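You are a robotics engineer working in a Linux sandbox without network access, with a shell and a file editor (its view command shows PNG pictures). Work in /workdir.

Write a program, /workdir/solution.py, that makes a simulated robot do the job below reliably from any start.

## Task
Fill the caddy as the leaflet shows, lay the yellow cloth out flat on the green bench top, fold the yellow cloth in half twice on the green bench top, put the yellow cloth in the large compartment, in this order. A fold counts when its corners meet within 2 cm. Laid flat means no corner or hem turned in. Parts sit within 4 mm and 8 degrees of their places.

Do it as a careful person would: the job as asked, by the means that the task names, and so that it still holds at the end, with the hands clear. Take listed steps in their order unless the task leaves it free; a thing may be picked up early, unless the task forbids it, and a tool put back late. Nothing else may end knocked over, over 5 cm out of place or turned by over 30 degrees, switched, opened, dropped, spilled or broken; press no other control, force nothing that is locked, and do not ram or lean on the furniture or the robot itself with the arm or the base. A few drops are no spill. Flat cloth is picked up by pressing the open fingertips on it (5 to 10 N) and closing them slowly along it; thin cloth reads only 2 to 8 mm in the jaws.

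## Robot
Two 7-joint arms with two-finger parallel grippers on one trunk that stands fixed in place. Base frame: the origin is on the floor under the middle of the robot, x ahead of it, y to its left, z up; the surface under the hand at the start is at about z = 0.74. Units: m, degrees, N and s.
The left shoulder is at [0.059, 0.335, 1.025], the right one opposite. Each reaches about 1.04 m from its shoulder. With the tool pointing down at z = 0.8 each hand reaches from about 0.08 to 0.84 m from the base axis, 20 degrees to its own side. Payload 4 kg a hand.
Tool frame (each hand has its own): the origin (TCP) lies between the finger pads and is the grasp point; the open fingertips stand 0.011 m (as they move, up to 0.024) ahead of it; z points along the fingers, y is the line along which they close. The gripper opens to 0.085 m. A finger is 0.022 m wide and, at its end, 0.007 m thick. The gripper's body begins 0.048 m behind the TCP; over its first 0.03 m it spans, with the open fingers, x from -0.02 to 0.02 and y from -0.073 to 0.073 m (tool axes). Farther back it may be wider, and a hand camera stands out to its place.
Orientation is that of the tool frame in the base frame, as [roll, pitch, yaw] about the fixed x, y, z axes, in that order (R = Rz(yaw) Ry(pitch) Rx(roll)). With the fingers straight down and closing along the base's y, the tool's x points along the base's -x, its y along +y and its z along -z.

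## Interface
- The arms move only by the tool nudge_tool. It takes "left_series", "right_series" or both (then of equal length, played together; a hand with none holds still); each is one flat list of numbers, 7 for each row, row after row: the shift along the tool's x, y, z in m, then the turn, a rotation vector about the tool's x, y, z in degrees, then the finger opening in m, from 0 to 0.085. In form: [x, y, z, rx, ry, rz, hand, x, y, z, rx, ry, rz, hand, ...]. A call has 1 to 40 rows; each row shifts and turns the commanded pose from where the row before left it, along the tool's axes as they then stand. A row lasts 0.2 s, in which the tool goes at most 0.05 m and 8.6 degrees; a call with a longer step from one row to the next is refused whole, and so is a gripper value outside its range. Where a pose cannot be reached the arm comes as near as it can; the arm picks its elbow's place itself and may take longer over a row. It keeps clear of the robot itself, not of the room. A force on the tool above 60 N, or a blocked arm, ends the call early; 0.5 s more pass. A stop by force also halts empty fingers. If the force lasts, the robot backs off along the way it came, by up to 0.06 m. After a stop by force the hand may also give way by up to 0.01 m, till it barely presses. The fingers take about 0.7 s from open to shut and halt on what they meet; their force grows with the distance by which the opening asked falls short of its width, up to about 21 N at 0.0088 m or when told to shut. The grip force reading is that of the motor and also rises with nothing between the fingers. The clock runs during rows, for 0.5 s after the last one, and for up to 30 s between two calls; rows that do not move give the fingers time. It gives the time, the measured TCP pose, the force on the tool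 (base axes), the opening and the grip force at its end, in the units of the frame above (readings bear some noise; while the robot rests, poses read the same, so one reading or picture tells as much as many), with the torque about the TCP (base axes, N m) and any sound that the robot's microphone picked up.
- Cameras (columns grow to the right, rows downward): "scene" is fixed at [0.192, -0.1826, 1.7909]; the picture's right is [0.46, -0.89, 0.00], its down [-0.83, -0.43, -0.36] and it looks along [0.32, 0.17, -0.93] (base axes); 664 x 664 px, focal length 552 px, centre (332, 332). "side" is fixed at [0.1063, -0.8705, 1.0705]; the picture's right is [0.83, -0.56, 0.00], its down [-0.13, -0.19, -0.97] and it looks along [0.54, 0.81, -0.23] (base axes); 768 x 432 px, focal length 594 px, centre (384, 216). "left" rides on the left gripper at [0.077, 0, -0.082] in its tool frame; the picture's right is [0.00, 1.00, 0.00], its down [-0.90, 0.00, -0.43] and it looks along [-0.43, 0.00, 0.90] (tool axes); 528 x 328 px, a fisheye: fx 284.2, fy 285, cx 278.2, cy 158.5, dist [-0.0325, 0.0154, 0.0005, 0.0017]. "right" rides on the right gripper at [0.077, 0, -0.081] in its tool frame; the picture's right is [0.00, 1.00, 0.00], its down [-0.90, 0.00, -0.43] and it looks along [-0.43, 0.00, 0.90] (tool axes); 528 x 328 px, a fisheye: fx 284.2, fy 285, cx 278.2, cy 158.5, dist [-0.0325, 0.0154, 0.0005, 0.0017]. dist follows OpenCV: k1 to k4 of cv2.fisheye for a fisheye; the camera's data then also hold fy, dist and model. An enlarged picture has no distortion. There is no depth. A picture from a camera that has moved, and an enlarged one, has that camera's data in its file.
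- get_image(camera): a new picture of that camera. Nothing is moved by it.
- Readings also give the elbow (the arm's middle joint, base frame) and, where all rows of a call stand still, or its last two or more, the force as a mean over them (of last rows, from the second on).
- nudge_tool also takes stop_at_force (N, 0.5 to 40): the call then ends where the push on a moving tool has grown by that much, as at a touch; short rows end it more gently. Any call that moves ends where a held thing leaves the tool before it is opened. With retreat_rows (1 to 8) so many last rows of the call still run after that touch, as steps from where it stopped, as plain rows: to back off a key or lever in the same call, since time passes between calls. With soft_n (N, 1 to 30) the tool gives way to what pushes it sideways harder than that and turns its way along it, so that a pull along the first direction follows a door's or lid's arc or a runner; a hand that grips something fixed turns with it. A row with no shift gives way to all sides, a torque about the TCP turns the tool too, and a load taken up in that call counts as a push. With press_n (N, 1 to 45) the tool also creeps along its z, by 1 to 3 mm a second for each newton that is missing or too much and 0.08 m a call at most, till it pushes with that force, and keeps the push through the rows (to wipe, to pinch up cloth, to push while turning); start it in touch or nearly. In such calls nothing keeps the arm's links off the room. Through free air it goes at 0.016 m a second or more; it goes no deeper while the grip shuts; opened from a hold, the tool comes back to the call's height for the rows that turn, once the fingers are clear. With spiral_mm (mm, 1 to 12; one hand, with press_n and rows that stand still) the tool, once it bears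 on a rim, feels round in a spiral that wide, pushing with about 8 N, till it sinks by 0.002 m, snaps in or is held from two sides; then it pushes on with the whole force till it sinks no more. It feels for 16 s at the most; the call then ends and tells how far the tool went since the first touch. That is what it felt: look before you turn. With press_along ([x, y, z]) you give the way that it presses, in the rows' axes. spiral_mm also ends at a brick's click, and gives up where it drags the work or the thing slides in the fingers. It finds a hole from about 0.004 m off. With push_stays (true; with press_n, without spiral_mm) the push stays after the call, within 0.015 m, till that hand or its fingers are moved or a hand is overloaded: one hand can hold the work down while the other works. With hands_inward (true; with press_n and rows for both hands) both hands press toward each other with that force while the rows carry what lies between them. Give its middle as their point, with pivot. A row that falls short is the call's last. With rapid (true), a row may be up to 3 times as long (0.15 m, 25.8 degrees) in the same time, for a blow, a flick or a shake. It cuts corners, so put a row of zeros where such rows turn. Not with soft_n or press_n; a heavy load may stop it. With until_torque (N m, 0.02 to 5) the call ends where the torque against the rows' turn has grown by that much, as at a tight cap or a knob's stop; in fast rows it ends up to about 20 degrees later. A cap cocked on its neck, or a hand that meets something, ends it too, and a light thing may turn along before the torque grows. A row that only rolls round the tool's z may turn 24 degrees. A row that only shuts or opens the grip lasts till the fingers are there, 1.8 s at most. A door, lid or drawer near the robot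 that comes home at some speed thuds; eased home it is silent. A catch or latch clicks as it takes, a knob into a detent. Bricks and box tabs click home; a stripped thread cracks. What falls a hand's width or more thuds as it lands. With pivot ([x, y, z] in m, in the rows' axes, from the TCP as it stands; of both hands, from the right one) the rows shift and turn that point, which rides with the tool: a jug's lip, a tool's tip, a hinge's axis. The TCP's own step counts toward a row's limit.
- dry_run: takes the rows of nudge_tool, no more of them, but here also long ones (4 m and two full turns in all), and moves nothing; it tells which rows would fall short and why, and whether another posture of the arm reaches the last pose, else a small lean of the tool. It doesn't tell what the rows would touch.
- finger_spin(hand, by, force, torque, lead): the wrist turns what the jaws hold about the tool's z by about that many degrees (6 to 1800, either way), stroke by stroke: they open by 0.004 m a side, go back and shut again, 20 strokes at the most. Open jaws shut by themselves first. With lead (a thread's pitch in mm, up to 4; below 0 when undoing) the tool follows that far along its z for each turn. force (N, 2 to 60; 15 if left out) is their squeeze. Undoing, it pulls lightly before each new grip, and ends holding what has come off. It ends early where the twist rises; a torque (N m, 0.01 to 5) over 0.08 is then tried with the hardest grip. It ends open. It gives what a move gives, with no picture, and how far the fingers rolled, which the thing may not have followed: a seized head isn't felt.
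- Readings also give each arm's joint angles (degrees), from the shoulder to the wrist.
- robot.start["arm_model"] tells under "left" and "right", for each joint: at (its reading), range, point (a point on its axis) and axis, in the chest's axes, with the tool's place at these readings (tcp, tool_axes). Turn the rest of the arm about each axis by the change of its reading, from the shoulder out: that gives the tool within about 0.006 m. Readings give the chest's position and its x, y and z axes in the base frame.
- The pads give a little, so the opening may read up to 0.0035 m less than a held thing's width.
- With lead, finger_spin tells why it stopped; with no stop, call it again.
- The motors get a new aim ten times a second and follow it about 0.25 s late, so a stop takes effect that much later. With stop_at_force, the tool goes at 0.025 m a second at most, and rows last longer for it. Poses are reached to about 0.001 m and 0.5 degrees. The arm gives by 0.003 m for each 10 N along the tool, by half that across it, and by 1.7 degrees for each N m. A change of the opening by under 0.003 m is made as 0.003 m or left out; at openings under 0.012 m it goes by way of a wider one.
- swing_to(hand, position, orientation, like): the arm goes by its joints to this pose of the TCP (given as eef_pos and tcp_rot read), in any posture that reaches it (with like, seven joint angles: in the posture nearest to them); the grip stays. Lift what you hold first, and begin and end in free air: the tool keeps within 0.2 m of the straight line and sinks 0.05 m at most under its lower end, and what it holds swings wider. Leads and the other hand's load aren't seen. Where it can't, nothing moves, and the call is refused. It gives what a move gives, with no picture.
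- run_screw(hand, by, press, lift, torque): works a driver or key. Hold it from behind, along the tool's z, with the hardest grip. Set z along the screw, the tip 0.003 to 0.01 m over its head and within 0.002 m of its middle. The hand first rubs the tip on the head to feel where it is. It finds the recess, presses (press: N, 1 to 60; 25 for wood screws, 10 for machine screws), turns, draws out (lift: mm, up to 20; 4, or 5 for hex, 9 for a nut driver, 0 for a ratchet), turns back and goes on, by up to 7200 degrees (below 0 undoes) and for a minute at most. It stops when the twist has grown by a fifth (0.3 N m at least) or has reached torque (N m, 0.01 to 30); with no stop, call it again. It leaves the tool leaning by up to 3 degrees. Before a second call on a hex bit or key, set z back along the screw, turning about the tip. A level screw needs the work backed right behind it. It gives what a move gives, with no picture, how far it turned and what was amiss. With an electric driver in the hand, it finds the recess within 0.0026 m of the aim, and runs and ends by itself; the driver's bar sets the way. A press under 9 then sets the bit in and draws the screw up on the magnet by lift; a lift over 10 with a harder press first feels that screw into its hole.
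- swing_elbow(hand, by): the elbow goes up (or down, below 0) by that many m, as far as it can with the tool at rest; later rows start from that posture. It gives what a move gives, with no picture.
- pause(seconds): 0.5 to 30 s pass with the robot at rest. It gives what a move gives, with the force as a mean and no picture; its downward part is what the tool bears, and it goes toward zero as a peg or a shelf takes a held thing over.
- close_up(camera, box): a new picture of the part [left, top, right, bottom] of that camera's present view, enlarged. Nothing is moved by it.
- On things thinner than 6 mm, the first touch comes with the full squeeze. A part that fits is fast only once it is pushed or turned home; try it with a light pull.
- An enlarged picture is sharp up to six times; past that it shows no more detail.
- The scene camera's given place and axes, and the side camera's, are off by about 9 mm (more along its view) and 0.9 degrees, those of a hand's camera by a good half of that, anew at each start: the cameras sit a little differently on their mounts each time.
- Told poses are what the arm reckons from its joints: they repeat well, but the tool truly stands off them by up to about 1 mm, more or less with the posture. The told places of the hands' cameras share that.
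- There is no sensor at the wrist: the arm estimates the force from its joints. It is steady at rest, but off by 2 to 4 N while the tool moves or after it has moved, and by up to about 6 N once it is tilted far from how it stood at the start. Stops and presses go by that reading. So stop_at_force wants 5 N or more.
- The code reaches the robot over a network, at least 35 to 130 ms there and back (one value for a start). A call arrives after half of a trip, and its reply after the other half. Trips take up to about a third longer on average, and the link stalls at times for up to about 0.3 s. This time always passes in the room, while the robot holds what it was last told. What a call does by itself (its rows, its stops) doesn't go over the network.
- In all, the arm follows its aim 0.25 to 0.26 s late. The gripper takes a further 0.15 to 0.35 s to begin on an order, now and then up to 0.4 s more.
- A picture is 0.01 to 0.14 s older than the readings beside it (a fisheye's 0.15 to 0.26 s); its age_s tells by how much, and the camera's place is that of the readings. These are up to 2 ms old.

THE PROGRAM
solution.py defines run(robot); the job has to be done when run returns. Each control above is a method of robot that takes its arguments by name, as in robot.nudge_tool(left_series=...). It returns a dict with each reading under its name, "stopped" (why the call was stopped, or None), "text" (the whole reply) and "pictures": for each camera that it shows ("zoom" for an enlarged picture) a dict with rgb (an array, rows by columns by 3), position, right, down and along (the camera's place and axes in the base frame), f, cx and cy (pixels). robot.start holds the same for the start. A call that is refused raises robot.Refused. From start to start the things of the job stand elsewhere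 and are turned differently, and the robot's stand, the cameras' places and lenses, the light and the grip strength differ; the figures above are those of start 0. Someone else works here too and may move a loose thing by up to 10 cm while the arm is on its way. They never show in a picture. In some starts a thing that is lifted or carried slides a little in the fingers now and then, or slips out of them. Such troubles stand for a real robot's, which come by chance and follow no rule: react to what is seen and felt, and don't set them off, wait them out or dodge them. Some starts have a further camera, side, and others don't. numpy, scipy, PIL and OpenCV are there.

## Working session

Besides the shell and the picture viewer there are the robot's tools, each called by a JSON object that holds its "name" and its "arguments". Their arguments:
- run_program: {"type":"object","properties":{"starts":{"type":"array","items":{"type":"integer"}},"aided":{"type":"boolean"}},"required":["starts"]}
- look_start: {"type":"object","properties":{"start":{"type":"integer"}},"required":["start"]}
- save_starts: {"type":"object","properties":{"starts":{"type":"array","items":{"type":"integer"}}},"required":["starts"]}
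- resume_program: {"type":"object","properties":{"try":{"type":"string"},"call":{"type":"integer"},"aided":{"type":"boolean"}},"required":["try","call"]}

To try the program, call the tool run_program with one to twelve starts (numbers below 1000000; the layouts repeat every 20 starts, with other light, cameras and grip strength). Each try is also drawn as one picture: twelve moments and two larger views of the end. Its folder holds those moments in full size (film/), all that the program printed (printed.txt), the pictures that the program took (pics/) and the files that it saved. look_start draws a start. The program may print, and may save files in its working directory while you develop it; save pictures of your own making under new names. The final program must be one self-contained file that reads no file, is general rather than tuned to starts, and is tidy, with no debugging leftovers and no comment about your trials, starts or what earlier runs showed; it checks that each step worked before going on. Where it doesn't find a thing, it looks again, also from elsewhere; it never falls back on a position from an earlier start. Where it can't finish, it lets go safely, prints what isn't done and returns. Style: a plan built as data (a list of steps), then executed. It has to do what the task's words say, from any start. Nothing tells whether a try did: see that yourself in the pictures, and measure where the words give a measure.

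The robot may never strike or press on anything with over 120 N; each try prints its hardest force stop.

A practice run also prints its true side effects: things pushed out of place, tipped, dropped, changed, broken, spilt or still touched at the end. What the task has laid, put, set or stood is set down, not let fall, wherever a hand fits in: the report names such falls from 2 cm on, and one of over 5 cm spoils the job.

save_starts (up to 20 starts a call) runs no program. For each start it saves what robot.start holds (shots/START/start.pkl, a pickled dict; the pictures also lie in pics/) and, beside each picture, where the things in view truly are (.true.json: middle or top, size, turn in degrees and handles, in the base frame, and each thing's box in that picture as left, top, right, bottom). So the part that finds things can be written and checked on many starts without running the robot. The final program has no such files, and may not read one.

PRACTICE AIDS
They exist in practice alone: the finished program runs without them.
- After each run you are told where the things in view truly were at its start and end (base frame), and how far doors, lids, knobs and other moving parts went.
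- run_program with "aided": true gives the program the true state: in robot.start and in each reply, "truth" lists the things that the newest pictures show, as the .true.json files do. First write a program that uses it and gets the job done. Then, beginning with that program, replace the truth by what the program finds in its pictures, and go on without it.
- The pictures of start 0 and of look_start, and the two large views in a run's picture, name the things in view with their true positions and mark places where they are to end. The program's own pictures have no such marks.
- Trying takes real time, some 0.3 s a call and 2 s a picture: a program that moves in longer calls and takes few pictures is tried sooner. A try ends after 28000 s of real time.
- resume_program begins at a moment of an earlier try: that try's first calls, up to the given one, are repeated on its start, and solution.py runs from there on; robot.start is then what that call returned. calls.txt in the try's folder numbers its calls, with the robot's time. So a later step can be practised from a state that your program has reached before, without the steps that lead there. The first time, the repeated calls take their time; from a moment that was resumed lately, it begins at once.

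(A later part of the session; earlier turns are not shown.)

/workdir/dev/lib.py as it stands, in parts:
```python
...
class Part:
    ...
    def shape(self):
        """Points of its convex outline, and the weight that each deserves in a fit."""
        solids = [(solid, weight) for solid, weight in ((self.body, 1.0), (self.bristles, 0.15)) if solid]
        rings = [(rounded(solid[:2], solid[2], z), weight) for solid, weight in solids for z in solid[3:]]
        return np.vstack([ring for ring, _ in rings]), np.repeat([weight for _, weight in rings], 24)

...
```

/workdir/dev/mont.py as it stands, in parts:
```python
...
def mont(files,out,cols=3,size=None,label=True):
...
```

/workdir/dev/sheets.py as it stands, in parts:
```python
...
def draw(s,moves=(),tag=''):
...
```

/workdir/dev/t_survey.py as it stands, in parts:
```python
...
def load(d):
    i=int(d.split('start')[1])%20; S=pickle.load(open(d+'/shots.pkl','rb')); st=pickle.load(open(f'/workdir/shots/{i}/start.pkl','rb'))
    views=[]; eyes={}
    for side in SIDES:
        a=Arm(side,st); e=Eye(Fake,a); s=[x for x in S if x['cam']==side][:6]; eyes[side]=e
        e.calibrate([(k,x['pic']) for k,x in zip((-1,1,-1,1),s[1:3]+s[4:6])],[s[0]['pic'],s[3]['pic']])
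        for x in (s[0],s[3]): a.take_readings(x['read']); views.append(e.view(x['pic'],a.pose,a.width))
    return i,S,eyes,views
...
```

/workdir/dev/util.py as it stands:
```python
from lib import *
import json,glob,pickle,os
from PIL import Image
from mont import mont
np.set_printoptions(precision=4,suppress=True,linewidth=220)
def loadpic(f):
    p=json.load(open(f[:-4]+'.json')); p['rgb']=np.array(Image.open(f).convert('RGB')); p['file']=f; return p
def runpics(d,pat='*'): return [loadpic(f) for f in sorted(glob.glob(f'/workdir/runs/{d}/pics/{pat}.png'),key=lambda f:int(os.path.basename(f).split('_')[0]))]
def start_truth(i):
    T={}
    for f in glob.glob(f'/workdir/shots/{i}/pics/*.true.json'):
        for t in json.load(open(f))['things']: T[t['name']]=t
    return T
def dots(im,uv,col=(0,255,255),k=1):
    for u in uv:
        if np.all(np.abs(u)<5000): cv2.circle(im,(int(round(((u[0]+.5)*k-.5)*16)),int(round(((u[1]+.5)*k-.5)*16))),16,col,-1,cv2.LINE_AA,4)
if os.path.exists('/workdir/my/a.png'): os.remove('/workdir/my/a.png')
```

{"name": "run_program", "arguments": {"starts": [41,42,44,45,46,47,49,50], "aided": true}}

```text
start 41: the program ran to its end; ended at 780 s after 319 calls; force stops 0; side effects: none; picture: runs/066_start41/film.png
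truly, at the start (base frame, m): wooden caddy middle [0.545, -0.225, 0.755], turned -17.0 degrees; divider middle [0.344, 0.277, 0.758], turned -97.0 degrees; cream shoe brush middle [0.54, 0.05, 0.759], turned 87.0 degrees; black shoe brush middle [0.375, 0.109, 0.759], turned 164.0 degrees; round dauber middle [0.487, 0.207, 0.758], turned 11.0 degrees; red wax tin middle [0.355, 0.504, 0.752], turned -139.0 degrees; yellow cloth middle [0.608, 0.293, 0.762], its own corners [[0.59, 0.291, 0.741], [0.63, 0.202, 0.742], [0.544, 0.363, 0.753], [0.584, 0.399, 0.742]], 18% lying open; green bench top top [0.63, 0.0, 0.74], turned -90.0 degrees; large compartment top [0.562, -0.168, 0.746], turned -17.0 degrees
truly, at the end (base frame, m): wooden caddy middle [0.544, -0.231, 0.755], turned -17.0 degrees; divider middle [0.53, -0.281, 0.764], turned 163.0 degrees; cream shoe brush middle [0.49, -0.308, 0.765], turned -17.0 degrees; black shoe brush middle [0.475, -0.356, 0.765], turned 164.0 degrees; round dauber middle [0.583, -0.336, 0.764], turned -6.0 degrees; red wax tin middle [0.57, -0.385, 0.758], turned 110.0 degrees; yellow cloth middle [0.554, -0.172, 0.751], its own corners [[0.637, -0.132, 0.754], [0.644, -0.133, 0.75], [0.643, -0.127, 0.749], [0.639, -0.131, 0.747]], 26% lying open; green bench top top [0.63, 0.0, 0.74], turned -90.0 degrees; large compartment top [0.561, -0.175, 0.746], turned -17.0 degrees
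cloth: the fingers did not get hold of it
cloth: it slipped out of the fingers
cloth: the fingers did not get hold of it
cloth: the fingers did not get hold of it

start 42: the program ran to its end; ended at 1293 s after 462 calls; force stops 0; side effects: none; picture: runs/066_start42/film.png
truly, at the start (base frame, m): wooden caddy middle [0.426, -0.245, 0.755], turned 64.0 degrees; divider middle [0.369, 0.212, 0.758], turned -70.0 degrees; cream shoe brush middle [0.225, 0.081, 0.759], turned -91.0 degrees; black shoe brush middle [0.323, 0.056, 0.759], turned -178.0 degrees; round dauber middle [0.47, 0.406, 0.758], turned -27.0 degrees; red wax tin middle [0.275, 0.501, 0.752], turned 153.0 degrees; yellow cloth middle [0.497, 0.269, 0.757], its own corners [[0.524, 0.267, 0.741], [0.511, 0.145, 0.746], [0.447, 0.297, 0.753], [0.546, 0.389, 0.741]], 22% lying open; green bench top top [0.53, 0.0, 0.74], turned -90.0 degrees; large compartment top [0.373, -0.219, 0.746], turned 64.0 degrees; shoe care set leaflet middle [0.753, -0.013, 0.873], turned -91.0 degrees
truly, at the end (base frame, m): wooden caddy middle [0.428, -0.246, 0.755], turned 64.0 degrees; divider middle [0.475, -0.269, 0.764], turned -116.0 degrees; cream shoe brush middle [0.494, -0.312, 0.765], turned -116.0 degrees; black shoe brush middle [0.541, -0.336, 0.765], turned 64.0 degrees; round dauber middle [0.537, -0.224, 0.764], turned -27.0 degrees; red wax tin middle [0.585, -0.248, 0.758], turned 75.0 degrees; yellow cloth middle [0.377, -0.212, 0.752], its own corners [[0.43, -0.305, 0.747], [0.394, -0.297, 0.775], [0.401, -0.298, 0.763], [0.401, -0.29, 0.761]], 27% lying open; green bench top top [0.53, 0.0, 0.74], turned -90.0 degrees; large compartment top [0.375, -0.22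, 0.746], turned 64.0 degrees
red tin: it is not where it was
cloth: it slipped out of the fingers
cloth: it slipped out of the fingers
put the cloth in the large compartment: it does not lie as it should
Stopped: no hand can take the cloth up. Not done: lay the cloth out flat; fold the cloth in half; fold the cloth in half again; put the cloth in the large compartment; take the hands clear

start 44: the program ran to its end; ended at 1567 s after 562 calls; force stops 0; side effects: none; picture: runs/066_start44/film.png
truly, at the start (base frame, m): wooden caddy middle [0.527, -0.278, 0.755], turned -108.0 degrees; divider middle [0.335, 0.296, 0.758], turned -75.0 degrees; cream shoe brush middle [0.571, 0.109, 0.759], turned -140.0 degrees; black shoe brush middle [0.465, -0.034, 0.759], turned -154.0 degrees; round dauber middle [0.42, 0.352, 0.758], turned 33.0 degrees; red wax tin middle [0.488, 0.202, 0.752], turned 8.0 degrees; yellow cloth middle [0.638, 0.288, 0.759], its own corners [[0.618, 0.305, 0.741], [0.627, 0.179, 0.743], [0.754, 0.353, 0.749], [0.637, 0.409, 0.742]], 24% lying open; green bench top top [0.63, 0.0, 0.74], turned -90.0 degrees; large compartment top [0.583, -0.297, 0.746], turned -108.0 degrees
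truly, at the end (base frame, m): wooden caddy middle [0.526, -0.276, 0.755], turned -109.0 degrees; divider middle [0.477, -0.259, 0.764], turned -109.0 degrees; cream shoe brush middle [0.452, -0.219, 0.765], turned -108.0 degrees; black shoe brush middle [0.403, -0.203, 0.765], turned -108.0 degrees; round dauber middle [0.42, -0.313, 0.764], turned 9.0 degrees; red wax tin middle [0.374, -0.296, 0.758], turned -14.0 degrees; yellow cloth middle [0.52, 0.08, 0.742], its own corners [[0.695, 0.192, 0.741], [0.627, -0.092, 0.741], [0.349, -0.024, 0.753], [0.411, 0.251, 0.745]], 98% lying open; green bench top top [0.63, 0.0, 0.74], turned -90.0 degrees; large compartment top [0.582, -0.295, 0.746], turned -109.0 degrees; shoe care set leaflet middle [0.85, -0.01, 0.873], turned -91.0 degrees
cloth: it slipped out of the fingers
fold the cloth in half again: it does not lie as it should
Stopped: the cloth does not come to lie flat. Not done: lay the cloth out flat; fold the cloth in half; fold the cloth in half again; put the cloth in the large compartment; take the hands clear

start 45: the program ran to its end; ended at 647 s after 261 calls; force stops 0; side effects: none; picture: runs/066_start45/film.png
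truly, at the start (base frame, m): wooden caddy middle [0.418, -0.523, 0.755], turned -146.0 degrees; divider middle [0.271, 0.152, 0.758], turned -96.0 degrees; cream shoe brush middle [0.409, -0.051, 0.759], turned 18.0 degrees; black shoe brush middle [0.399, 0.128, 0.759], turned 69.0 degrees; round dauber middle [0.237, -0.037, 0.758], turned 106.0 degrees; red wax tin middle [0.269, 0.315, 0.752], turned 5.0 degrees; yellow cloth middle [0.506, 0.152, 0.761], its own corners [[0.505, 0.169, 0.741], [0.49, 0.051, 0.743], [0.631, 0.133, 0.741], [0.509, 0.293, 0.742]], 28% lying open; green bench top top [0.53, -0.15, 0.74], turned -90.0 degrees; large compartment top [0.451, -0.571, 0.746], turned -146.0 degrees; shoe care set leaflet middle [0.748, -0.258, 0.873], turned -91.0 degrees
truly, at the end (base frame, m): wooden caddy middle [0.417, -0.521, 0.755], turned -146.0 degrees; divider middle [0.388, -0.478, 0.764], turned -145.0 degrees; cream shoe brush middle [0.392, -0.43, 0.765], turned 35.0 degrees; black shoe brush middle [0.363, -0.388, 0.765], turned -146.0 degrees; round dauber middle [0.31, -0.486, 0.764], turned -10.0 degrees; red wax tin middle [0.282, -0.445, 0.758], turned -62.0 degrees; yellow cloth middle [0.456, -0.564, 0.75], its own corners [[0.474, -0.663, 0.747], [0.428, -0.66, 0.752], [0.427, -0.656, 0.75], [0.432, -0.653, 0.747]], 29% lying open; green bench top top [0.53, -0.15, 0.74], turned -90.0 degrees; large compartment top [0.45, -0.569, 0.746], turned -146.0 degrees
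cloth: the fingers did not get hold of it
put the cloth in the large compartment: it does not lie as it should
Stopped: no hand can take the cloth up. Not done: lay the cloth out flat; fold the cloth in half; fold the cloth in half again; put the cloth in the large compartment; take the hands clear

start 46: the program ran to its end; ended at 569 s after 256 calls; force stops 0; side effects: none; picture: runs/066_start46/film.png
truly, at the start (base frame, m): wooden caddy middle [0.641, -0.393, 0.755], turned -4.0 degrees; divider middle [0.452, 0.17, 0.758], turned -109.0 degrees; cream shoe brush middle [0.583, 0.347, 0.759], turned -99.0 degrees; black shoe brush middle [0.701, -0.064, 0.759], turned -90.0 degrees; round dauber middle [0.623, 0.014, 0.758], turned 81.0 degrees; red wax tin middle [0.419, 0.379, 0.752], turned 139.0 degrees; yellow cloth middle [0.674, 0.166, 0.763], its own corners [[0.662, 0.178, 0.741], [0.679, 0.072, 0.742], [0.612, 0.201, 0.741], [0.651, 0.269, 0.742]], 19% lying open; green bench top top [0.68, -0.1, 0.74], turned -90.0 degrees; large compartment top [0.646, -0.334, 0.746], turned -4.0 degrees
truly, at the end (base frame, m): wooden caddy middle [0.642, -0.396, 0.755], turned -4.0 degrees; divider middle [0.639, -0.448, 0.764], turned 176.0 degrees; cream shoe brush middle [0.607, -0.482, 0.765], turned 176.0 degrees; black shoe brush middle [0.603, -0.535, 0.765], turned 176.0 degrees; round dauber middle [0.703, -0.489, 0.764], turned 50.0 degrees; red wax tin middle [0.7, -0.542, 0.758], turned 33.0 degrees; yellow cloth middle [0.644, -0.344, 0.75], its own corners [[0.582, -0.267, 0.754], [0.588, -0.266, 0.754], [0.582, -0.267, 0.75], [0.584, -0.272, 0.748]], 26% lying open; green bench top top [0.68, -0.1, 0.74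], turned -90.0 degrees; large compartment top [0.646, -0.337, 0.746], turned -4.0 degrees

start 47: the program ran to its end; ended at 827 s after 364 calls; force stops 0; side effects: none; picture: runs/066_start47/film.png
truly, at the start (base frame, m): wooden caddy middle [0.634, -0.155, 0.755], turned 9.0 degrees; divider middle [0.409, 0.334, 0.758], turned -89.0 degrees; cream shoe brush middle [0.526, 0.324, 0.759], turned -16.0 degrees; black shoe brush middle [0.636, 0.492, 0.759], turned 177.0 degrees; round dauber middle [0.547, 0.156, 0.758], turned -104.0 degrees; red wax tin middle [0.359, 0.349, 0.752], turned 160.0 degrees; yellow cloth middle [0.661, 0.291, 0.762], its own corners [[0.645, 0.314, 0.741], [0.663, 0.199, 0.742], [0.606, 0.305, 0.756], [0.615, 0.393, 0.741]], 19% lying open; green bench top top [0.68, 0.05, 0.74], turned -90.0 degrees; large compartment top [0.625, -0.097, 0.746], turned 9.0 degrees; shoe care set leaflet middle [0.913, -0.028, 0.873], turned -89.0 degrees
truly, at the end (base frame, m): wooden caddy middle [0.637, -0.153, 0.755], turned 9.0 degrees; divider middle [0.646, -0.204, 0.764], turned 9.0 degrees; cream shoe brush middle [0.623, -0.246, 0.765], turned -171.0 degrees; black shoe brush middle [0.631, -0.297, 0.765], turned 9.0 degrees; round dauber middle [0.72, -0.23, 0.764], turned -123.0 degrees; red wax tin middle [0.726, -0.28, 0.758], turned 139.0 degrees; yellow cloth middle [0.644, -0.081, 0.759], its own corners [[0.762, -0.085, 0.749], [0.676, -0.158, 0.749], [0.7, -0.173, 0.747], [0.662, 0.018, 0.762]], 35% lying open; green bench top top [0.68, 0.05, 0.74], turned -90.0 degrees; large compartment top [0.628, -0.095, 0.746], turned 9.0 degrees; shoe care set leaflet middle [0.913, -0.028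, 0.873], turned -89.0 degrees
cream brush: it slipped out of the fingers
black brush: it is not where it was
put the cloth in the large compartment: the fingers did not get hold of it
put the cloth in the large compartment: the fingers did not get hold of it
put the cloth in the large compartment: it does not lie as it should
Stopped: no hand can take the cloth up. Not done: lay the cloth out flat; fold the cloth in half; fold the cloth in half again; put the cloth in the large compartment; take the hands clear

start 49: the program ran to its end; ended at 463 s after 219 calls; force stops 0; side effects: none; picture: runs/066_start49/film.png
truly, at the start (base frame, m): wooden caddy middle [0.527, -0.234, 0.755], turned 147.0 degrees; divider middle [0.389, 0.277, 0.758], turned -109.0 degrees; cream shoe brush middle [0.551, 0.116, 0.759], turned 174.0 degrees; black shoe brush middle [0.48, 0.384, 0.759], turned -89.0 degrees; round dauber middle [0.349, 0.03, 0.758], turned 6.0 degrees; red wax tin middle [0.516, 0.484, 0.752], turned 22.0 degrees; yellow cloth middle [0.638, 0.288, 0.759], its own corners [[0.618, 0.305, 0.741], [0.627, 0.179, 0.743], [0.753, 0.353, 0.749], [0.637, 0.41, 0.742]], 24% lying open; green bench top top [0.63, 0.0, 0.74], turned -90.0 degrees; large compartment top [0.495, -0.284, 0.746], turned 147.0 degrees; shoe care set leaflet middle [0.86, 0.053, 0.873], turned -92.0 degrees
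truly, at the end (base frame, m): wooden caddy middle [0.523, -0.239, 0.755], turned 147.0 degrees; divider middle [0.552, -0.196, 0.764], turned 147.0 degrees; cream shoe brush middle [0.597, -0.182, 0.765], turned 147.0 degrees; black shoe brush middle [0.625, -0.139, 0.765], turned 147.0 degrees; round dauber middle [0.516, -0.128, 0.764], turned -24.0 degrees; red wax tin middle [0.542, -0.086, 0.758], turned -46.0 degrees; yellow cloth middle [0.474, 0.155, 0.746], its own corners [[0.407, 0.329, 0.757], [0.403, 0.081, 0.742], [0.515, 0.033, 0.741], [0.662, 0.198, 0.741]], 70% lying open; green bench top top [0.63, 0.0, 0.74], turned -90.0 degrees; large compartment top [0.491, -0.289, 0.746], turned 147.0 degrees
black brush: it did not go home

start 50: the program ran to its end; ended at 548 s after 260 calls; force stops 0; side effects: none; picture: runs/066_start50/film.png
truly, at the start (base frame, m): wooden caddy middle [0.669, -0.366, 0.755], turned 106.0 degrees; divider middle [0.5, 0.29, 0.758], turned -91.0 degrees; cream shoe brush middle [0.653, 0.084, 0.759], turned -56.0 degrees; black shoe brush middle [0.427, 0.089, 0.759], turned 68.0 degrees; round dauber middle [0.449, 0.325, 0.758], turned -161.0 degrees; red wax tin middle [0.375, 0.386, 0.752], turned -176.0 degrees; yellow cloth middle [0.633, 0.39, 0.76], its own corners [[0.624, 0.398, 0.741], [0.639, 0.264, 0.742], [0.581, 0.394, 0.755], [0.59, 0.495, 0.741]], 23% lying open; green bench top top [0.68, 0.05, 0.74], turned -90.0 degrees; large compartment top [0.612, -0.382, 0.746], turned 106.0 degrees; shoe care set leaflet middle [0.86, 0.042, 0.873], turned -102.0 degrees
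truly, at the end (base frame, m): wooden caddy middle [0.662, -0.368, 0.755], turned 106.0 degrees; divider middle [0.712, -0.354, 0.764], turned -74.0 degrees; cream shoe brush middle [0.755, -0.373, 0.765], turned 105.0 degrees; black shoe brush middle [0.8, -0.344, 0.771], turned 106.0 degrees; round dauber middle [0.449, 0.325, 0.758], turned -161.0 degrees; red wax tin middle [0.375, 0.386, 0.752], turned -176.0 degrees; yellow cloth middle [0.633, 0.39, 0.76], its own corners [[0.624, 0.398, 0.741], [0.639, 0.264, 0.742], [0.581, 0.394, 0.755], [0.59, 0.495, 0.741]], 23% lying open; green bench top top [0.68, 0.05, 0.74], turned -90.0 degrees; large compartment top [0.605, -0.384, 0.746], turned 106.0 degrees
black brush: it slipped out of the fingers
black brush: it slipped out of the fingers
black brush: it is not where it was
black brush: it is not where it was
black brush: it is not where it was
black brush: it is not where it was
black brush: it is not where it was
black brush: it is not where it was
black brush: it is not where it was
black brush: it is not where it was
Stopped: the black brush does not get into its place. Not done: put the black brush in its place; put the dauber in its place; put the red tin in its place; lay the cloth out flat; fold the cloth in half; fold the cloth in half again; put the cloth in the large compartment; take the hands clear
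```

```bash
cd /workdir; for s in 41 42 44 45; do echo == $s; sed -n '/STEP lay/,$p' runs/066_start$s/log.txt | grep -Ev 'laid|move \[|taut|astray|unreach' | sed -E 's/np.float64//g; s/size \[[^]]*\] //; s/top [0-9.]+ //' | cut -c1-130 ; done
```

```text
== 41
[280] STEP lay the cloth out flat 151
[288] SEE 0 cover 0.17 lacks [263, 225, 213, 179]  | open 0.18 d 98 183 55 108 86 202
[288] toss 89 0.87
[301]   lifted [0.0] [0.0] [0.0]
[305] MISHAP the fingers did not get hold of it
[308] SEE 1 cover 0.16 lacks [264, 225, 218, 184]  | open 0.17 d 94 184 45 102 94 194
[308] toss 95 0.95
[324]   lifted [0.0017] [0.0017] [0.0017]
[338]   ! 173 nudge_tool stopped in row 14 (left hand): the held thing left the tool; the commanded pose is now the measured one {
[344] MISHAP it slipped out of the fingers
[348] SEE 2 cover 0.33 lacks [228, 182, 150, 145]  | open 0.35 d 49 264 251 79 288 30
[348] toss 73 0.43
[366]   lifted [0.0041] [0.0041] [0.0041]
[388] SEE 3 cover 0.40 lacks [168, 160, 154, 77]  | open 0.39 d 232 74 231 77 254 232
[388] toss 95 0.85
[403]   lifted [0.0017] [0.0017] [0.0017]
[426] SEE 4 cover 0.36 lacks [195, 170, 167, 96]  | open 0.36 d 71 188 227 62 246 98
[426] pair 0.36 hem
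[444]   lifted [0.0, 0.0019] [0.0, 0.0019] [0.0, 0.0019]
[448] MISHAP the fingers did not get hold of it
[457] SEE 5 cover 0.35 lacks [192, 175, 174, 107]  | open 0.35 d 77 174 226 52 234 105
[457] pair 0.41 
[477]   lifted [0.0, 0.0019] [0.0, 0.0019] [0.0, 0.0019]
[481] MISHAP the fingers did not get hold of it
[490] SEE 6 cover 0.36 lacks [191, 167, 163, 108]  | open 0.35 d 76 172 238 51 233 111
[490] toss 90 0.73
[504]   lifted [0.0067] [0.0029] [0.0029]
[527] SEE 7 cover 0.59 lacks [152, 101, 70, 66]  | open 0.57 d 209 220 219 155 82 341
[527] pair 0.48 
[550]   lifted [0.0019, 0.0079] [0.0019, 0.0084] [0.0019, 0.0084]
[597] SEE 8 cover 0.96 lacks [29, 22, 17, 1]  | open 0.94 d 290 255 213 278 351 376
[597] wipe [('left', 0, [0.583, 0.084]), ('right', -20, [0.424, 0.083])]
[616]   ! 263 nudge_tool stopped in row 2 (right hand): the held thing left the tool; the commanded pose is now the measured one {
[625] SEE 9 cover 0.99 lacks [13, 7, 5, 1]  | open 0.97 d 290 284 279 277 409 389
[625] wipe [('left', 0, [0.388, 0.06])]
[641] SEE 10 cover 1.00 lacks [7, 5, 5, 0]  | open 0.98 d 290 285 282 285 411 397
[641] STEP fold the cloth in half 275
[641] expect 1 [6. 3.] 7
[641] fold 1 along last trail 1.0
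[668]   lifted [0.0024, 0.0024] [0.0024, 0.0024] [0.0024, 0.0024]
[697] SEE 11 cover 0.52 lacks [144, 143, 142, 44]  | open 0.51 d 2 295 18 283 294 284
[697] expect 2 [11.  5.] 3
[697] STEP fold the cloth in half again 291
[697] expect 2 [11.  5.] 3
[697] fold 2 along last trail 0.0
[717]   lifted [0.0041] [0.0041] [0.0041]
[735] SEE 12 cover 0.27 lacks [207, 151, 145, 147]  | open 0.25 d 10 3 27 22 8 30
[735] expect 4 [12.  5.] 4
[735] STEP put the cloth in the large compartment 304
[735] expect 4 [12.  5.] 4
[756]   lifted [0.0067] [0.006] [0.006]
[776] SEE 13 cover 0.28 lacks [198, 145, 145, 140]  | open 0.26 d 8 6 6 7 9 6
[776] expect 4 [13.  9.] 0
[776] STEP take the hands clear 318
[780] DONE
== 42
[298] STEP lay the cloth out flat 158
[307] SEE 0 cover 0.21 lacks [223, 219, 201, 124]  | open 0.22 d 123 165 136 124 84 247
[307] toss 97 0.9
[322]   lifted [0.0024] [0.0024] [0.0024]
[344] SEE 1 cover 0.38 lacks [173, 154, 156, 74]  | open 0.4 d 68 237 64 186 214 227
[344] pair 0.74 
[364]   lifted [0.0024, 0.0024] [0.0024, 0.0024] [0.0024, 0.0024]
[398] SEE 2 cover 0.36 lacks [209, 169, 158, 127]  | open 0.35 d 47 172 144 245 155 281
[398] toss 81 0.76
[414]   lifted [0.002] [0.002] [0.002]
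[437] SEE 3 cover 0.43 lacks [173, 144, 132, 98]  | open 0.44 d 44 153 57 159 111 201
[437] pair 0.18 hem
[456]   lifted [0.0048, 0.0071] [0.0027, 0.0024] [0.0027, 0.0024]
[492] SEE 4 cover 0.23 lacks [213, 204, 201, 104]  | open 0.25 d 20 222 73 261 225 253
[492] toss 94 0.85
[509]   lifted [0.0085] [0.0085] [0.0085]
[533] SEE 5 cover 0.52 lacks [157, 139, 123, 58]  | open 0.52 d 88 227 84 293 221 281
[533]   no move for 1.03 -1
[533] pair 0.93 
[553]   lifted [0.0031, 0.0024] [0.0031, 0.0024] [0.0031, 0.0024]
[590] SEE 6 cover 0.50 lacks [144, 132, 131, 39]  | open 0.48 d 84 264 53 281 248 283
[590] pair 0.59 
[608]   lifted [0.0017, 0.002] [0.0017, 0.002] [0.0017, 0.002]
[638] SEE 7 cover 0.98 lacks [14, 12, 4, 7]  | open 0.97 d 280 295 285 278 413 391
[638] wipe [('left', 0, [0.352, 0.256]), ('right', 0, [0.528, 0.046])]
[669] SEE 8 cover 0.99 lacks [11, 4, 4, 1]  | open 0.97 d 281 292 292 288 414 402
[669] wipe [('right', 0, [0.351, 0.258])]
[696] SEE 9 cover 0.99 lacks [11, 4, 3, 6]  | open 0.97 d 282 293 292 288 413 404
[696] pair 1.09 
[716]   lifted [0.0024, 0.0014] [0.0024, 0.0014] [0.0024, 0.0014]
[719]   ! 287 nudge_tool stopped in row 16 (right hand): the held thing left the tool; the commanded pose is now the measured one 
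[734] MISHAP it slipped out of the fingers
[751] SEE 10 cover 0.46 lacks [131, 129, 127, 60]  | open 0.47 d 263 83 122 149 243 182
[751] toss 41 0.0
[768]   lifted [0.002] [0.002] [0.002]
[796] SEE 11 cover 0.30 lacks [246, 176, 168, 111]  | open 0.31 d 29 170 175 76 148 73
[796] toss 79 0.65
[813]   lifted [0.0017] [0.0017] [0.0017]
[837] SEE 12 cover 0.47 lacks [179, 146, 134, 106]  | open 0.47 d 240 204 278 133 403 110
[837] toss 67 0.18
[851]   lifted [0.0017] [0.0017] [0.0017]
[873] SEE 13 cover 0.35 lacks [237, 191, 157, 143]  | open 0.35 d 93 247 289 45 333 54
[873] pair 0.33 hem
[894]   lifted [0.0068, 0.0068] [0.0061, 0.0031] [0.0051, 0.0031]
[920] SEE 14 cover 0.56 lacks [139, 104, 101, 52]  | open 0.54 d 269 110 246 127 352 192
[920] pair 0.55 hem
[944]   lifted [0.0061, 0.0014] [0.0027, 0.0014] [0.0027, 0.0014]
[949]   ! 357 nudge_tool stopped in row 23 (right hand): the held thing left the tool; the commanded pose is now the measured one 
[962] MISHAP it slipped out of the fingers
[977] SEE 15 cover 0.44 lacks [167, 139, 102, 99]  | open 0.43 d 183 158 92 155 180 222
[977]   no move for 0.41 -1
[977] pair 0.37 
[1006]   lifted [0.0037, 0.0048] [0.0037, 0.0024] [0.0037, 0.0024]
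[1036] SEE 16 cover 0.74 lacks [91, 77, 70, 12]  | open 0.73 d 217 200 287 125 300 289
[1036] pair 0.49 hem
[1056]   lifted [0.0017, 0.002] [0.0017, 0.002] [0.0017, 0.002]
[1094] SEE 17 cover 0.98 lacks [24, 8, 6, 3]  | open 0.96 d 279 266 263 288 398 377
[1094] wipe [('right', 0, [0.366, 0.224])]
[1112]   ! 401 nudge_tool stopped in row 2 (right hand): the held thing left the tool; the commanded pose is now the measured one 
[1124] SEE 18 cover 0.99 lacks [10, 10, 4, 7]  | open 0.97 d 288 279 269 284 399 393
[1124] wipe [('right', 0, [0.507, 0.008]), ('left', 0, [0.533, 0.207])]
[1148] SEE 19 cover 0.99 lacks [8, 4, 3, 1]  | open 0.98 d 287 286 284 285 411 397
[1148] STEP fold the cloth in half 415
[1148] expect 1 [5. 3.] 8
[1148] fold 1 along last trail 1.0
[1178]   lifted [0.0051, 0.0024] [0.0048, 0.0024] [0.0048, 0.0024]
[1205] SEE 20 cover 0.51 lacks [149, 145, 141, 48]  | open 0.5 d 287 17 274 32 288 273
[1205] expect 2 [12.  7.] 7
[1205] STEP fold the cloth in half again 432
[1205] expect 2 [12.  7.] 7
[1205] fold 2 along last trail -0.0
[1226]   lifted [0.0037] [0.0037] [0.0037]
[1243] SEE 21 cover 0.26 lacks [212, 158, 156, 147]  | open 0.26 d 48 20 16 32 33 23
[1243] expect 4 [8. 6.] 6
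[1243] STEP put the cloth in the large compartment 445
[1243] expect 4 [8. 6.] 6
[1258]   lifted [0.0044] [0.0041] [0.0041]
[1290] SEE 22 cover 0.29 lacks [201, 149, 148, 143]  | open 0.27 d 46 14 8 36 34 17
[1290] expect 4 [32. 11.] 10
[1290] SPOILT it does not lie as it should
[1290] STEP lay the cloth out flat 459
[1292] SEE 23 cover 0.29 lacks [199, 147, 148, 141]  | open 0.27 d 46 14 8 36 34 17
[1292] TROUBLE no hand can take the cloth up
== 44
[234] STEP lay the cloth out flat 136
[239] SEE 0 cover 0.23 lacks [249, 213, 175, 166]  | open 0.24 d 126 216 130 106 144 230
[239] toss 91 0.93
[253]   lifted [0.0024] [0.0024] [0.0024]
[280] SEE 1 cover 0.38 lacks [193, 159, 143, 107]  | open 0.39 d 137 96 144 217 134 240
[280] pair 0.2 
[299]   lifted [0.0035, 0.0029] [0.0032, 0.0029] [0.0032, 0.0029]
[336] SEE 2 cover 0.51 lacks [168, 113, 75, 53]  | open 0.5 d 271 158 202 211 113 285
[336] pair 0.9 
[358]   lifted [0.0019, 0.0016] [0.0019, 0.0016] [0.0019, 0.0016]
[398] SEE 3 cover 0.97 lacks [20, 15, 13, 8]  | open 0.95 d 243 282 278 268 395 362
[398] wipe [('left', 0, [0.597, 0.199]), ('right', 0, [0.39, 0.034])]
[424] SEE 4 cover 0.96 lacks [16, 13, 11, 4]  | open 0.96 d 259 291 279 271 399 378
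[424] wipe [('left', 10, [0.393, 0.033]), ('right', 0, [0.593, 0.019])]
[449] SEE 5 cover 0.99 lacks [16, 9, 3, 2]  | open 0.98 d 278 292 276 278 414 380
[449] wipe [('right', 0, [0.385, 0.035]), ('left', 0, [0.602, 0.205])]
[474] SEE 6 cover 0.99 lacks [14, 4, 3, 2]  | open 0.98 d 282 291 277 279 414 384
[474] wipe [('left', 0, [0.396, 0.026])]
[493] SEE 7 cover 1.00 lacks [13, 6, 3, 1]  | open 0.98 d 281 291 282 278 414 386
[493]   no move for 0.65 -1
[493] pair 0.61 hem
[515]   lifted [0.0016, 0.0019] [0.0016, 0.0019] [0.0016, 0.0019]
[522]   ! 226 nudge_tool stopped in row 6 (left hand): the held thing left the tool; the commanded pose is now the measured one {}
[531] MISHAP it slipped out of the fingers
[539] SEE 8 cover 0.36 lacks [207, 165, 156, 126]  | open 0.38 d 127 119 251 195 173 292
[539] pair 0.37 
[557]   lifted [0.0024, 0.0016] [0.0024, 0.0016] [0.0024, 0.0016]
[586] SEE 9 cover 0.89 lacks [36, 36, 12, 7]  | open 0.89 d 284 277 271 242 396 363
[586] wipe [('right', -10, [0.392, -0.016]), ('left', -20, [0.43, 0.07])]
[621] SEE 10 cover 0.91 lacks [40, 22, 11, 8]  | open 0.91 d 280 283 281 226 400 354
[621] pair 0.98 
[642]   lifted [0.0019, 0.0045] [0.0019, 0.0024] [0.0019, 0.0024]
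[669] SEE 11 cover 0.96 lacks [44, 16, 8, 5]  | open 0.95 d 287 293 277 221 411 345
[669] pair 0.59 hem
[689]   lifted [0.0019, 0.0024] [0.0019, 0.0024] [0.0019, 0.0024]
[723] SEE 12 cover 0.99 lacks [7, 6, 3, 0]  | open 0.98 d 289 283 289 288 404 409
[723] STEP fold the cloth in half 288
[723] expect 1 [5. 2.] 7
[723] fold 1 along last trail 1.0
[756]   lifted [0.004, 0.0045] [0.004, 0.0045] [0.004, 0.0045]
[784] SEE 13 cover 0.48 lacks [157, 156, 153, 55]  | open 0.47 d 50 264 15 290 296 260
[784] expect 2 [16. -4.] 11
[784] STEP fold the cloth in half again 306
[784] expect 2 [16. -4.] 11
[784] fold 2 along last trail 0.0
[804]   lifted [0.0045] [0.0045] [0.0045]
[821] SEE 14 cover 0.27 lacks [207, 158, 145, 147]  | open 0.28 d 56 63 43 17 60 52
[821] expect 4 [32.  7.] 17
[821] SPOILT it does not lie as it should
[821] STEP lay the cloth out flat 319
[825] SEE 15 cover 0.26 lacks [227, 168, 154, 151]  | open 0.28 d 56 63 43 17 60 52
[825] toss 62 0.01
[841]   lifted [0.0056] [0.0048] [0.0024]
[865] SEE 16 cover 0.29 lacks [223, 150, 143, 136]  | open 0.3 d 66 70 75 51 114 17
[865] toss 100 0.5
[879]   lifted [0.0016] [0.0016] [0.0016]
[901] SEE 17 cover 0.30 lacks [225, 213, 201, 127]  | open 0.32 d 184 181 110 241 345 71
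[901] toss 72 0.41
[916]   lifted [0.0032] [0.0032] [0.0032]
[938] SEE 18 cover 0.38 lacks [213, 190, 158, 121]  | open 0.4 d 255 132 192 226 376 66
[938] pair 0.51 hem
[958]   lifted [0.0029, 0.0029] [0.0024, 0.0029] [0.0024, 0.0029]
[990] SEE 19 cover 0.56 lacks [125, 107, 56, 51]  | open 0.56 d 181 139 277 226 316 182
[990] toss 86 0.5
[1007]   lifted [0.0035] [0.0019] [0.0019]
[1034] SEE 20 cover 0.36 lacks [218, 191, 169, 132]  | open 0.38 d 226 164 162 257 386 56
[1034] toss 63 0.15
[1049]   lifted [0.0016] [0.0016] [0.0016]
[1072] SEE 21 cover 0.34 lacks [208, 204, 196, 102]  | open 0.37 d 238 114 157 200 351 55
[1072] toss 79 0.63
[1086]   lifted [0.0077] [0.0077] [0.0077]
[1108] SEE 22 cover 0.61 lacks [133, 87, 76, 41]  | open 0.61 d 244 167 246 282 402 212
[1108] pair 0.37 hem
[1128]   lifted [0.0016, 0.0019] [0.0016, 0.0019] [0.0016, 0.0019]
[1155] SEE 23 cover 0.90 lacks [41, 25, 15, 9]  | open 0.89 d 266 272 243 273 405 336
[1155] pair 0.55 
[1175]   lifted [0.0024, 0.0016] [0.0024, 0.0016] [0.0024, 0.0016]
[1202] SEE 24 cover 0.95 lacks [30, 23, 10, 7]  | open 0.94 d 253 265 270 267 399 345
[1202] wipe [('right', 0, [0.413, 0.042]), ('left', 0, [0.61, 0.206])]
[1226] SEE 25 cover 0.98 lacks [24, 8, 6, 4]  | open 0.97 d 258 267 286 284 406 366
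[1226] wipe [('right', 0, [0.409, 0.052]), ('left', 0, [0.626, 0.209])]
[1252] SEE 26 cover 0.98 lacks [23, 9, 6, 5]  | open 0.97 d 260 267 283 282 406 364
[1252] pair 0.58 
[1271]   lifted [0.0019, 0.0024] [0.0019, 0.0024] [0.0019, 0.0024]
[1297] SEE 27 cover 0.98 lacks [27, 23, 6, 1]  | open 0.97 d 259 271 271 268 406 348
[1297] wipe [('left', 0, [0.443, 0.193]), ('right', 0, [0.563, -0.034])]
[1326] SEE 28 cover 1.00 lacks [12, 8, 2, 2]  | open 0.99 d 279 285 280 281 408 387
[1326] wipe [('right', 0, [0.578, -0.032]), ('left', 0, [0.439, 0.209])]
[1354] SEE 29 cover 1.00 lacks [14, 8, 2, 2]  | open 0.99 d 278 286 281 281 407 390
[1354] wipe [('right', 0, [0.576, -0.028])]
[1380] SEE 30 cover 1.00 lacks [14, 9, 2, 2]  | open 0.98 d 278 285 281 283 408 390
[1380] pair 0.5 hem
[1402]   lifted [0.0019, 0.0019] [0.0019, 0.0019] [0.0019, 0.0019]
[1432] SEE 31 cover 0.90 lacks [28, 21, 21, 10]  | open 0.9 d 262 261 282 270 396 363
[1432] wipe [('left', 0, [0.446, 0.221]), ('right', 0, [0.364, 0.018])]
[1456] SEE 32 cover 0.90 lacks [33, 24, 26, 5]  | open 0.9 d 267 263 287 239 377 370
[1456] pair 0.59 
[1475]   lifted [0.0029, 0.0029] [0.0024, 0.0024] [0.0024, 0.0024]
[1500] SEE 33 cover 0.85 lacks [42, 32, 32, 11]  | open 0.84 d 274 272 280 220 377 361
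[1500] pair 0.94 
[1521]   lifted [0.0016, 0.0016] [0.0016, 0.0016] [0.0016, 0.0016]
[1551] SEE 34 cover 0.99 lacks [13, 7, 6, 4]  | open 0.98 d 292 283 279 290 406 403
[1551] wipe [('right', 0, [0.576, -0.051])]
[1567] TROUBLE the cloth does not come to lie flat
== 45
[261] STEP lay the cloth out flat 135
[271] SEE 0 cover 0.28 lacks [179, 166, 131, 109]  | open 0.28 d 119 163 201 124 131 243
[271] toss 84 0.82
[285]   lifted [0.0032] [0.0032] [0.0032]
[307] SEE 1 cover 0.54 lacks [140, 136, 113, 70]  | open 0.53 d 130 159 145 252 154 300
[307] pair 0.3 hem
[329]   lifted [0.0, 0.0024] [0.0, 0.0024] [0.0, 0.0024]
[332] MISHAP the fingers did not get hold of it
[341] SEE 2 cover 0.51 lacks [150, 109, 83, 65]  | open 0.51 d 135 160 140 243 153 296
[341] pair 0.2 
[360]   lifted [0.002, 0.0068] [0.002, 0.002] [0.002, 0.002]
[397] SEE 3 cover 0.98 lacks [13, 8, 3, 3]  | open 0.97 d 275 296 287 277 398 404
[397] wipe [('left', 10, [0.544, 0.255]), ('right', 0, [0.593, 0.071])]
[416]   ! 184 nudge_tool stopped in row 2 (right hand): the held thing left the tool; the commanded pose is now the measured one {
[425] SEE 4 cover 0.97 lacks [14, 7, 6, 6]  | open 0.96 d 269 295 295 284 402 406
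[425] pair 1.11 
[446]   lifted [0.002, 0.0016] [0.002, 0.0016] [0.002, 0.0016]
[472] SEE 5 cover 0.99 lacks [9, 7, 7, 3]  | open 0.98 d 284 274 289 287 403 398
[472] wipe [('right', 0, [0.535, 0.189]), ('left', 0, [0.333, 0.208])]
[492] STOPPED None 0.046
[501] SEE 6 cover 1.01 lacks [4, 4, 2, 1]  | open 0.99 d 290 280 290 292 406 409
[501] STEP fold the cloth in half 213
[501] expect 1 [6. 4.] 5
[501] fold 1 along last trail 1.0
[534]   lifted [0.0048, 0.0024] [0.0024, 0.0024] [0.0024, 0.0024]
[561] SEE 7 cover 0.51 lacks [146, 144, 144, 44]  | open 0.5 d 3 291 15 290 289 292
[561] expect 2 [8. 3.] 3
[561] STEP fold the cloth in half again 231
[561] expect 2 [8. 3.] 3
[561] fold 2 along last trail -0.0
[586]   lifted [0.0048] [0.0048] [0.0048]
[603] SEE 8 cover 0.27 lacks [206, 151, 150, 143]  | open 0.26 d 11 9 45 48 4 50
[603] expect 4 [10.  6.] 2
[603] STEP put the cloth in the large compartment 244
[603] expect 4 [10.  6.] 2
[623]   lifted [0.004] [0.004] [0.004]
[644] SEE 9 cover 0.31 lacks [201, 144, 139, 135]  | open 0.29 d 46 5 7 43 48 9
[644] expect 4 [38. 20.] 3
[644] SPOILT it does not lie as it should
[644] STEP lay the cloth out flat 258
[647] SEE 10 cover 0.30 lacks [200, 145, 140, 134]  | open 0.29 d 46 5 7 43 48 9
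[647] TROUBLE no hand can take the cloth up
```

```bash
cd /workdir; for s in 46 47 49; do echo == $s; sed -n '/STEP lay/,$p' runs/066_start$s/log.txt | grep -Ev 'laid|move \[|taut|astray|unreach' | sed -E 's/np.float64//g; s/size \[[^]]*\] //; s/top [0-9.]+ //' | cut -c1-130 ; done; cat dev/sheets.py
```

```text
== 46
[316] STEP lay the cloth out flat 171
[327] SEE 0 cover 0.18 lacks [250, 218, 207, 169]  | open 0.19 d 107 145 78 92 55 199
[327] toss 104 0.71
[340]   lifted [0.0023] [0.0023] [0.0023]
[363] SEE 1 cover 0.51 lacks [168, 145, 120, 66]  | open 0.51 d 85 275 105 249 197 310
[363] pair 0.83 
[381]   lifted [0.0031, 0.0016] [0.0031, 0.0016] [0.0023, 0.0016]
[415] SEE 2 cover 1.00 lacks [22, 3, 2, 1]  | open 0.99 d 271 264 289 294 411 379
[415] wipe [('left', 0, [0.634, 0.139])]
[432] SEE 3 cover 1.01 lacks [3, 2, 2, 0]  | open 1.0 d 294 283 289 294 411 410
[432] STEP fold the cloth in half 211
[432] expect 1 [4. 4.] 4
[432] fold 1 along last trail 1.0
[460]   lifted [0.0047, 0.0023] [0.0023, 0.0023] [0.0023, 0.0023]
[487] SEE 4 cover 0.52 lacks [145, 145, 143, 43]  | open 0.51 d 4 292 13 294 294 292
[487] expect 2 [8. 5.] 2
[487] STEP fold the cloth in half again 228
[487] expect 2 [8. 5.] 2
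[487] fold 2 along last trail 0.0
[511]   lifted [0.0051] [0.0051] [0.0051]
[529] SEE 5 cover 0.26 lacks [203, 149, 146, 148]  | open 0.27 d 5 4 48 53 6 48
[529] expect 4 [9. 5.] 2
[529] STEP put the cloth in the large compartment 241
[529] expect 4 [9. 5.] 2
[548]   lifted [0.0055] [0.0051] [0.0051]
[566] SEE 6 cover 0.28 lacks [199, 146, 144, 140]  | open 0.26 d 6 7 6 8 4 9
[566] expect 4 [15.  9.] 0
[566] STEP take the hands clear 255
[569] DONE
== 47
[376] STEP lay the cloth out flat 202
[385] SEE 0 cover 0.18 lacks [257, 222, 191, 173]  | open 0.19 d 116 121 90 85 43 200
[385] toss 31 0.0
[401]   lifted [0.0027] [0.0027] [0.0027]
[424] SEE 1 cover 0.26 lacks [233, 188, 174, 157]  | open 0.25 d 93 54 130 41 115 118
[424] toss 95 0.78
[438]   lifted [0.0016] [0.0016] [0.0016]
[463] SEE 2 cover 0.79 lacks [105, 61, 52, 14]  | open 0.78 d 235 50 270 295 232 317
[463]   no move for 0.7 -1
[463] pair 0.64 
[486]   lifted [0.002, 0.0016] [0.002, 0.0016] [0.002, 0.0016]
[513] SEE 3 cover 0.98 lacks [17, 10, 4, 3]  | open 0.97 d 282 295 286 269 393 407
[513] wipe [('left', 10, [0.589, 0.325]), ('right', 0, [0.595, 0.136])]
[531]   ! 255 nudge_tool stopped in row 2 (right hand): the held thing left the tool; the commanded pose is now the measured one {
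[541] SEE 4 cover 0.99 lacks [8, 6, 3, 4]  | open 0.99 d 293 293 293 286 405 418
[541] wipe [('left', 0, [0.606, 0.32])]
[556] SEE 5 cover 0.98 lacks [7, 6, 4, 4]  | open 0.98 d 296 294 294 284 410 417
[556] pair 1.03 
[576]   lifted [0.0027, 0.0016] [0.0027, 0.0016] [0.0027, 0.0016]
[603] SEE 6 cover 0.99 lacks [23, 9, 1, 1]  | open 0.98 d 283 293 276 273 408 386
[603] wipe [('right', 0, [0.449, 0.166]), ('left', 0, [0.452, 0.361])]
[625]   ! 287 nudge_tool stopped in row 2 (right hand): the held thing left the tool; the commanded pose is now the measured one {
[634] SEE 7 cover 1.01 lacks [3, 0, 0, 0]  | open 0.99 d 292 292 293 291 412 415
[634] STEP fold the cloth in half 292
[634] expect 1 [7. 5.] 3
[634] fold 1 along last trail 1.0
[666]   lifted [0.0024, 0.0052] [0.0024, 0.0024] [0.0024, 0.0024]
[689] SEE 8 cover 0.52 lacks [75, 74, 70, 73]  | open 0.51 d 7 291 16 295 292 294
[689] expect 2 [8. 4.] 1
[689] STEP fold the cloth in half again 308
[689] expect 2 [8. 4.] 1
[689] fold 2 along last trail -0.0
[704]   lifted [0.0032] [0.0032] [0.0032]
[721] SEE 9 cover 0.27 lacks [211, 157, 153, 145]  | open 0.27 d 11 12 9 21 16 15
[721] expect 4 [16. 15.] 16
[721] STEP put the cloth in the large compartment 321
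[721] expect 4 [16. 15.] 16
[740]   lifted [0.002] [0.002] [0.002]
[744] MISHAP put the cloth in the large compartment the fingers did not get hold of it
[753] SEE 10 cover 0.26 lacks [210, 158, 160, 151]  | open 0.27 d 15 11 9 20 16 12
[753] expect 4 [14. 11.] 16
[771]   lifted [0.002] [0.002] [0.002]
[775] MISHAP put the cloth in the large compartment the fingers did not get hold of it
[784] SEE 11 cover 0.26 lacks [214, 160, 149, 149]  | open 0.27 d 17 12 9 20 17 14
[784] expect 4 [16. 14.] 12
[798]   lifted [0.0044] [0.0032] [0.0032]
[822] SEE 12 cover 0.37 lacks [188, 143, 118, 102]  | open 0.35 d 113 28 195 144 108 177
[822] expect 4 [68. 65.] 11
[822] SPOILT it does not lie as it should
[822] STEP lay the cloth out flat 361
[827] SEE 13 cover 0.36 lacks [156, 148, 111, 98]  | open 0.35 d 113 28 195 144 108 177
[827]   no move for 0.42 -1
[827]   no move for 0.41 -1
[827]   no move for 0.37 1
[827]   no move for 0.36 1
[827] TROUBLE no hand can take the cloth up
== 49
[308] STEP lay the cloth out flat 172
[312] SEE 0 cover 0.23 lacks [248, 209, 175, 169]  | open 0.24 d 126 215 129 107 144 231
[312] toss 35 0.0
[328]   lifted [0.0019] [0.0019] [0.0019]
[351] SEE 1 cover 0.37 lacks [176, 172, 167, 89]  | open 0.37 d 197 90 232 69 177 264
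[351] pair 0.48 
[372]   lifted [0.003, 0.0022] [0.003, 0.0022] [0.003, 0.0022]
[404] SEE 2 cover 0.53 lacks [142, 114, 102, 52]  | open 0.53 d 252 143 139 118 200 253
[404]   no move for 0.52 -1
[404] pair 0.49 hem
[423]   lifted [0.007, 0.0015] [0.0067, 0.0015] [0.0022, 0.0015]
[453] SEE 3 cover 0.70 lacks [88, 85, 49, 40]  | open 0.7 d 248 122 221 287 315 284
[453] pair 0.62 hem
[463] AttributeError: 'NoneType' object has no attribute 'degrees'

The above exception was the direct cause of the following exception:

Traceback (most recent call last):
  File "solution.py", line 1999, in run
    carry_out(job, PLAN[index])
    ~~~~~~~~~^^^^^^^^^^^^^^^^^^
  File "solution.py", line 1985, in carry_out
    return step.act(job)
           ~~~~~~~~^^^^^
  File "solution.py", line 1969, in <lambda>
    LAY_FLAT = Step("lay the cloth out flat", lambda job: job.folder.spread())
                                                          ~~~~~~~~~~~~~~~~~^^
  File "solution.py", line 1890, in spread
    if stuck or sheet.cover < 0.33 or not self.hang_out(sheet):
                                          ~~~~~~~~~~~~~^^^^^^^
  File "solution.py", line 1848, in hang_out
    self.perform(move, gap)
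    ~~~~~~~~~~~~^^^^^^^^^^^
  File "solution.py", line 1814, in perform
    self.take(move)
    ~~~~~~~~~^^^^^^
  File "solution.py", line 1773, in take
    self.come_over(move.holds, span)
    ~~~~~~~~~~~~~~^^^^^^^^^^^^^^^^^^
  File "solution.py", line 1743, in come_over
    self.place.reach(hold.arm, pose, opening=opening, speed=0.24, still=2)
    ~~~~~~~~~~~~~~~~^^^^^^^^^^^^^^^^^^^^^^^^^^^^^^^^^^^^^^^^^^^^^^^^^^^^^^
  File "solution.py", line 986, in reach
    stopped = self.rig.swing(arm, pose, arm.posture(pose))
  File "solution.py", line 407, in swing
    orientation=[float(v) for v in angles], like=[float(v) for v in np.degrees(joints)])
                                                                    ~~~~~~~~~~^^^^^^^^
TypeError: loop of ufunc does not support argument 0 of type NoneType which has no callable degrees method

"""sheets.py N cols size [first]: the charts of the newest N runs with true corners (cyan), found corners (red) and nips (blue)"""
from util import *
import sys
def draw(s,moves=(),tag=''):
    im=(np.clip(np.float32(s['tint'])*[80,110,90],0,255)*s['seen'][...,None]).astype(np.uint8).transpose(1,0,2)[::-1,::-1].copy()
    n=im.shape[0]; px=lambda p:tuple(int(round(v)) for v in (n-1-(np.array(p[:2])-s['corner'])[::-1]/s['cell']))
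    if s['truth']:
        for k,c in enumerate(s['truth']['own_corners']):
            cv2.circle(im,px(c),9,(0,255,255),1); cv2.putText(im,str(k),tuple(np.add(px(c),9).tolist()),0,0.7,(0,255,255),2)
    for tip,inw,t in s['corners']:
        cv2.line(im,px(tip),px(tip-inw*(0.005+0.03*t)),(255,0,0),2)
    for m in moves:
        for p,d in m[1]: cv2.line(im,px(p),px(p-d*0.044),(0,0,255),3)
    cv2.putText(im,tag,(50,25),0,0.8,(255,255,255),2)
    return im
if __name__=='__main__':
    ims=[]; runs=sorted(glob.glob('/workdir/runs/*'))[-int(sys.argv[1]):] if sys.argv[1].isdigit() else sorted(sum([glob.glob('/workdir/runs/'+a) for a in sys.argv[1].split(',')],[]))
    for d in runs:
        if not os.path.exists(d+'/sheets.pkl'): continue
        S,M=pickle.load(open(d+'/sheets.pkl','rb'))
        for k,s in list(enumerate(S))[:int(os.environ.get('KMAX',99))]:
            ims.append(draw(s,[m for m in M if m[0]==s['n']],f"s{d.split('start')[1]}.{k} c{s['call']} {s['truth'] and s['truth']['lies_open']}"))
    mont(ims[int(os.environ.get('FIRST',0)):][:int(os.environ.get('NMAX',48))],'/workdir/my/a.png',int(sys.argv[2]),int(sys.argv[3]))
```

```bash
cd /workdir/dev; cat > folds.py <<'E'
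"""folds.py runs cols size : charts of the folded states"""
from sheets import *
ims=[]
for d in sorted(sum([glob.glob('/workdir/runs/'+a) for a in sys.argv[1].split(',')],[])):
    if not os.path.exists(d+'/sheets.pkl'): continue
    S,M=pickle.load(open(d+'/sheets.pkl','rb'))
    for k,s in enumerate(S):
        l=s['line']; a=cv2.contourArea(np.float32(l))/0.293**2; r=cv2.minAreaRect(np.float32(l)); fill=a*0.293**2/(r[1][0]*r[1][1])
        lo,hi=map(float,os.environ.get('COV','0.2,0.6').split(','))
        if fill>float(os.environ.get('FILL',0.8)) and lo<a<hi:
            s=dict(s,corners=[]); im=draw(s); n=im.shape[0]; c=(n-1-(np.array(r[0])-s['corner'])[::-1]/s['cell']).astype(int); h=int(max(r[1])*720)
            im=np.pad(im,((h,h),(h,h),(0,0)))[c[1]:c[1]+2*h,c[0]:c[0]+2*h]; im=cv2.resize(im,(400,400))
            cv2.putText(im,f"s{d.split('start')[1]}.{k} c{s['call']}",(60,18),0,0.6,(255,255,255),2); ims.append(im)
mont(ims[int(os.environ.get('FIRST',0)):][:int(os.environ.get('NMAX',48))],'/workdir/my/a.png',int(sys.argv[2]),int(sys.argv[3]))
E
python3 folds.py '066*' 5 380
```

```text
(no output)
```

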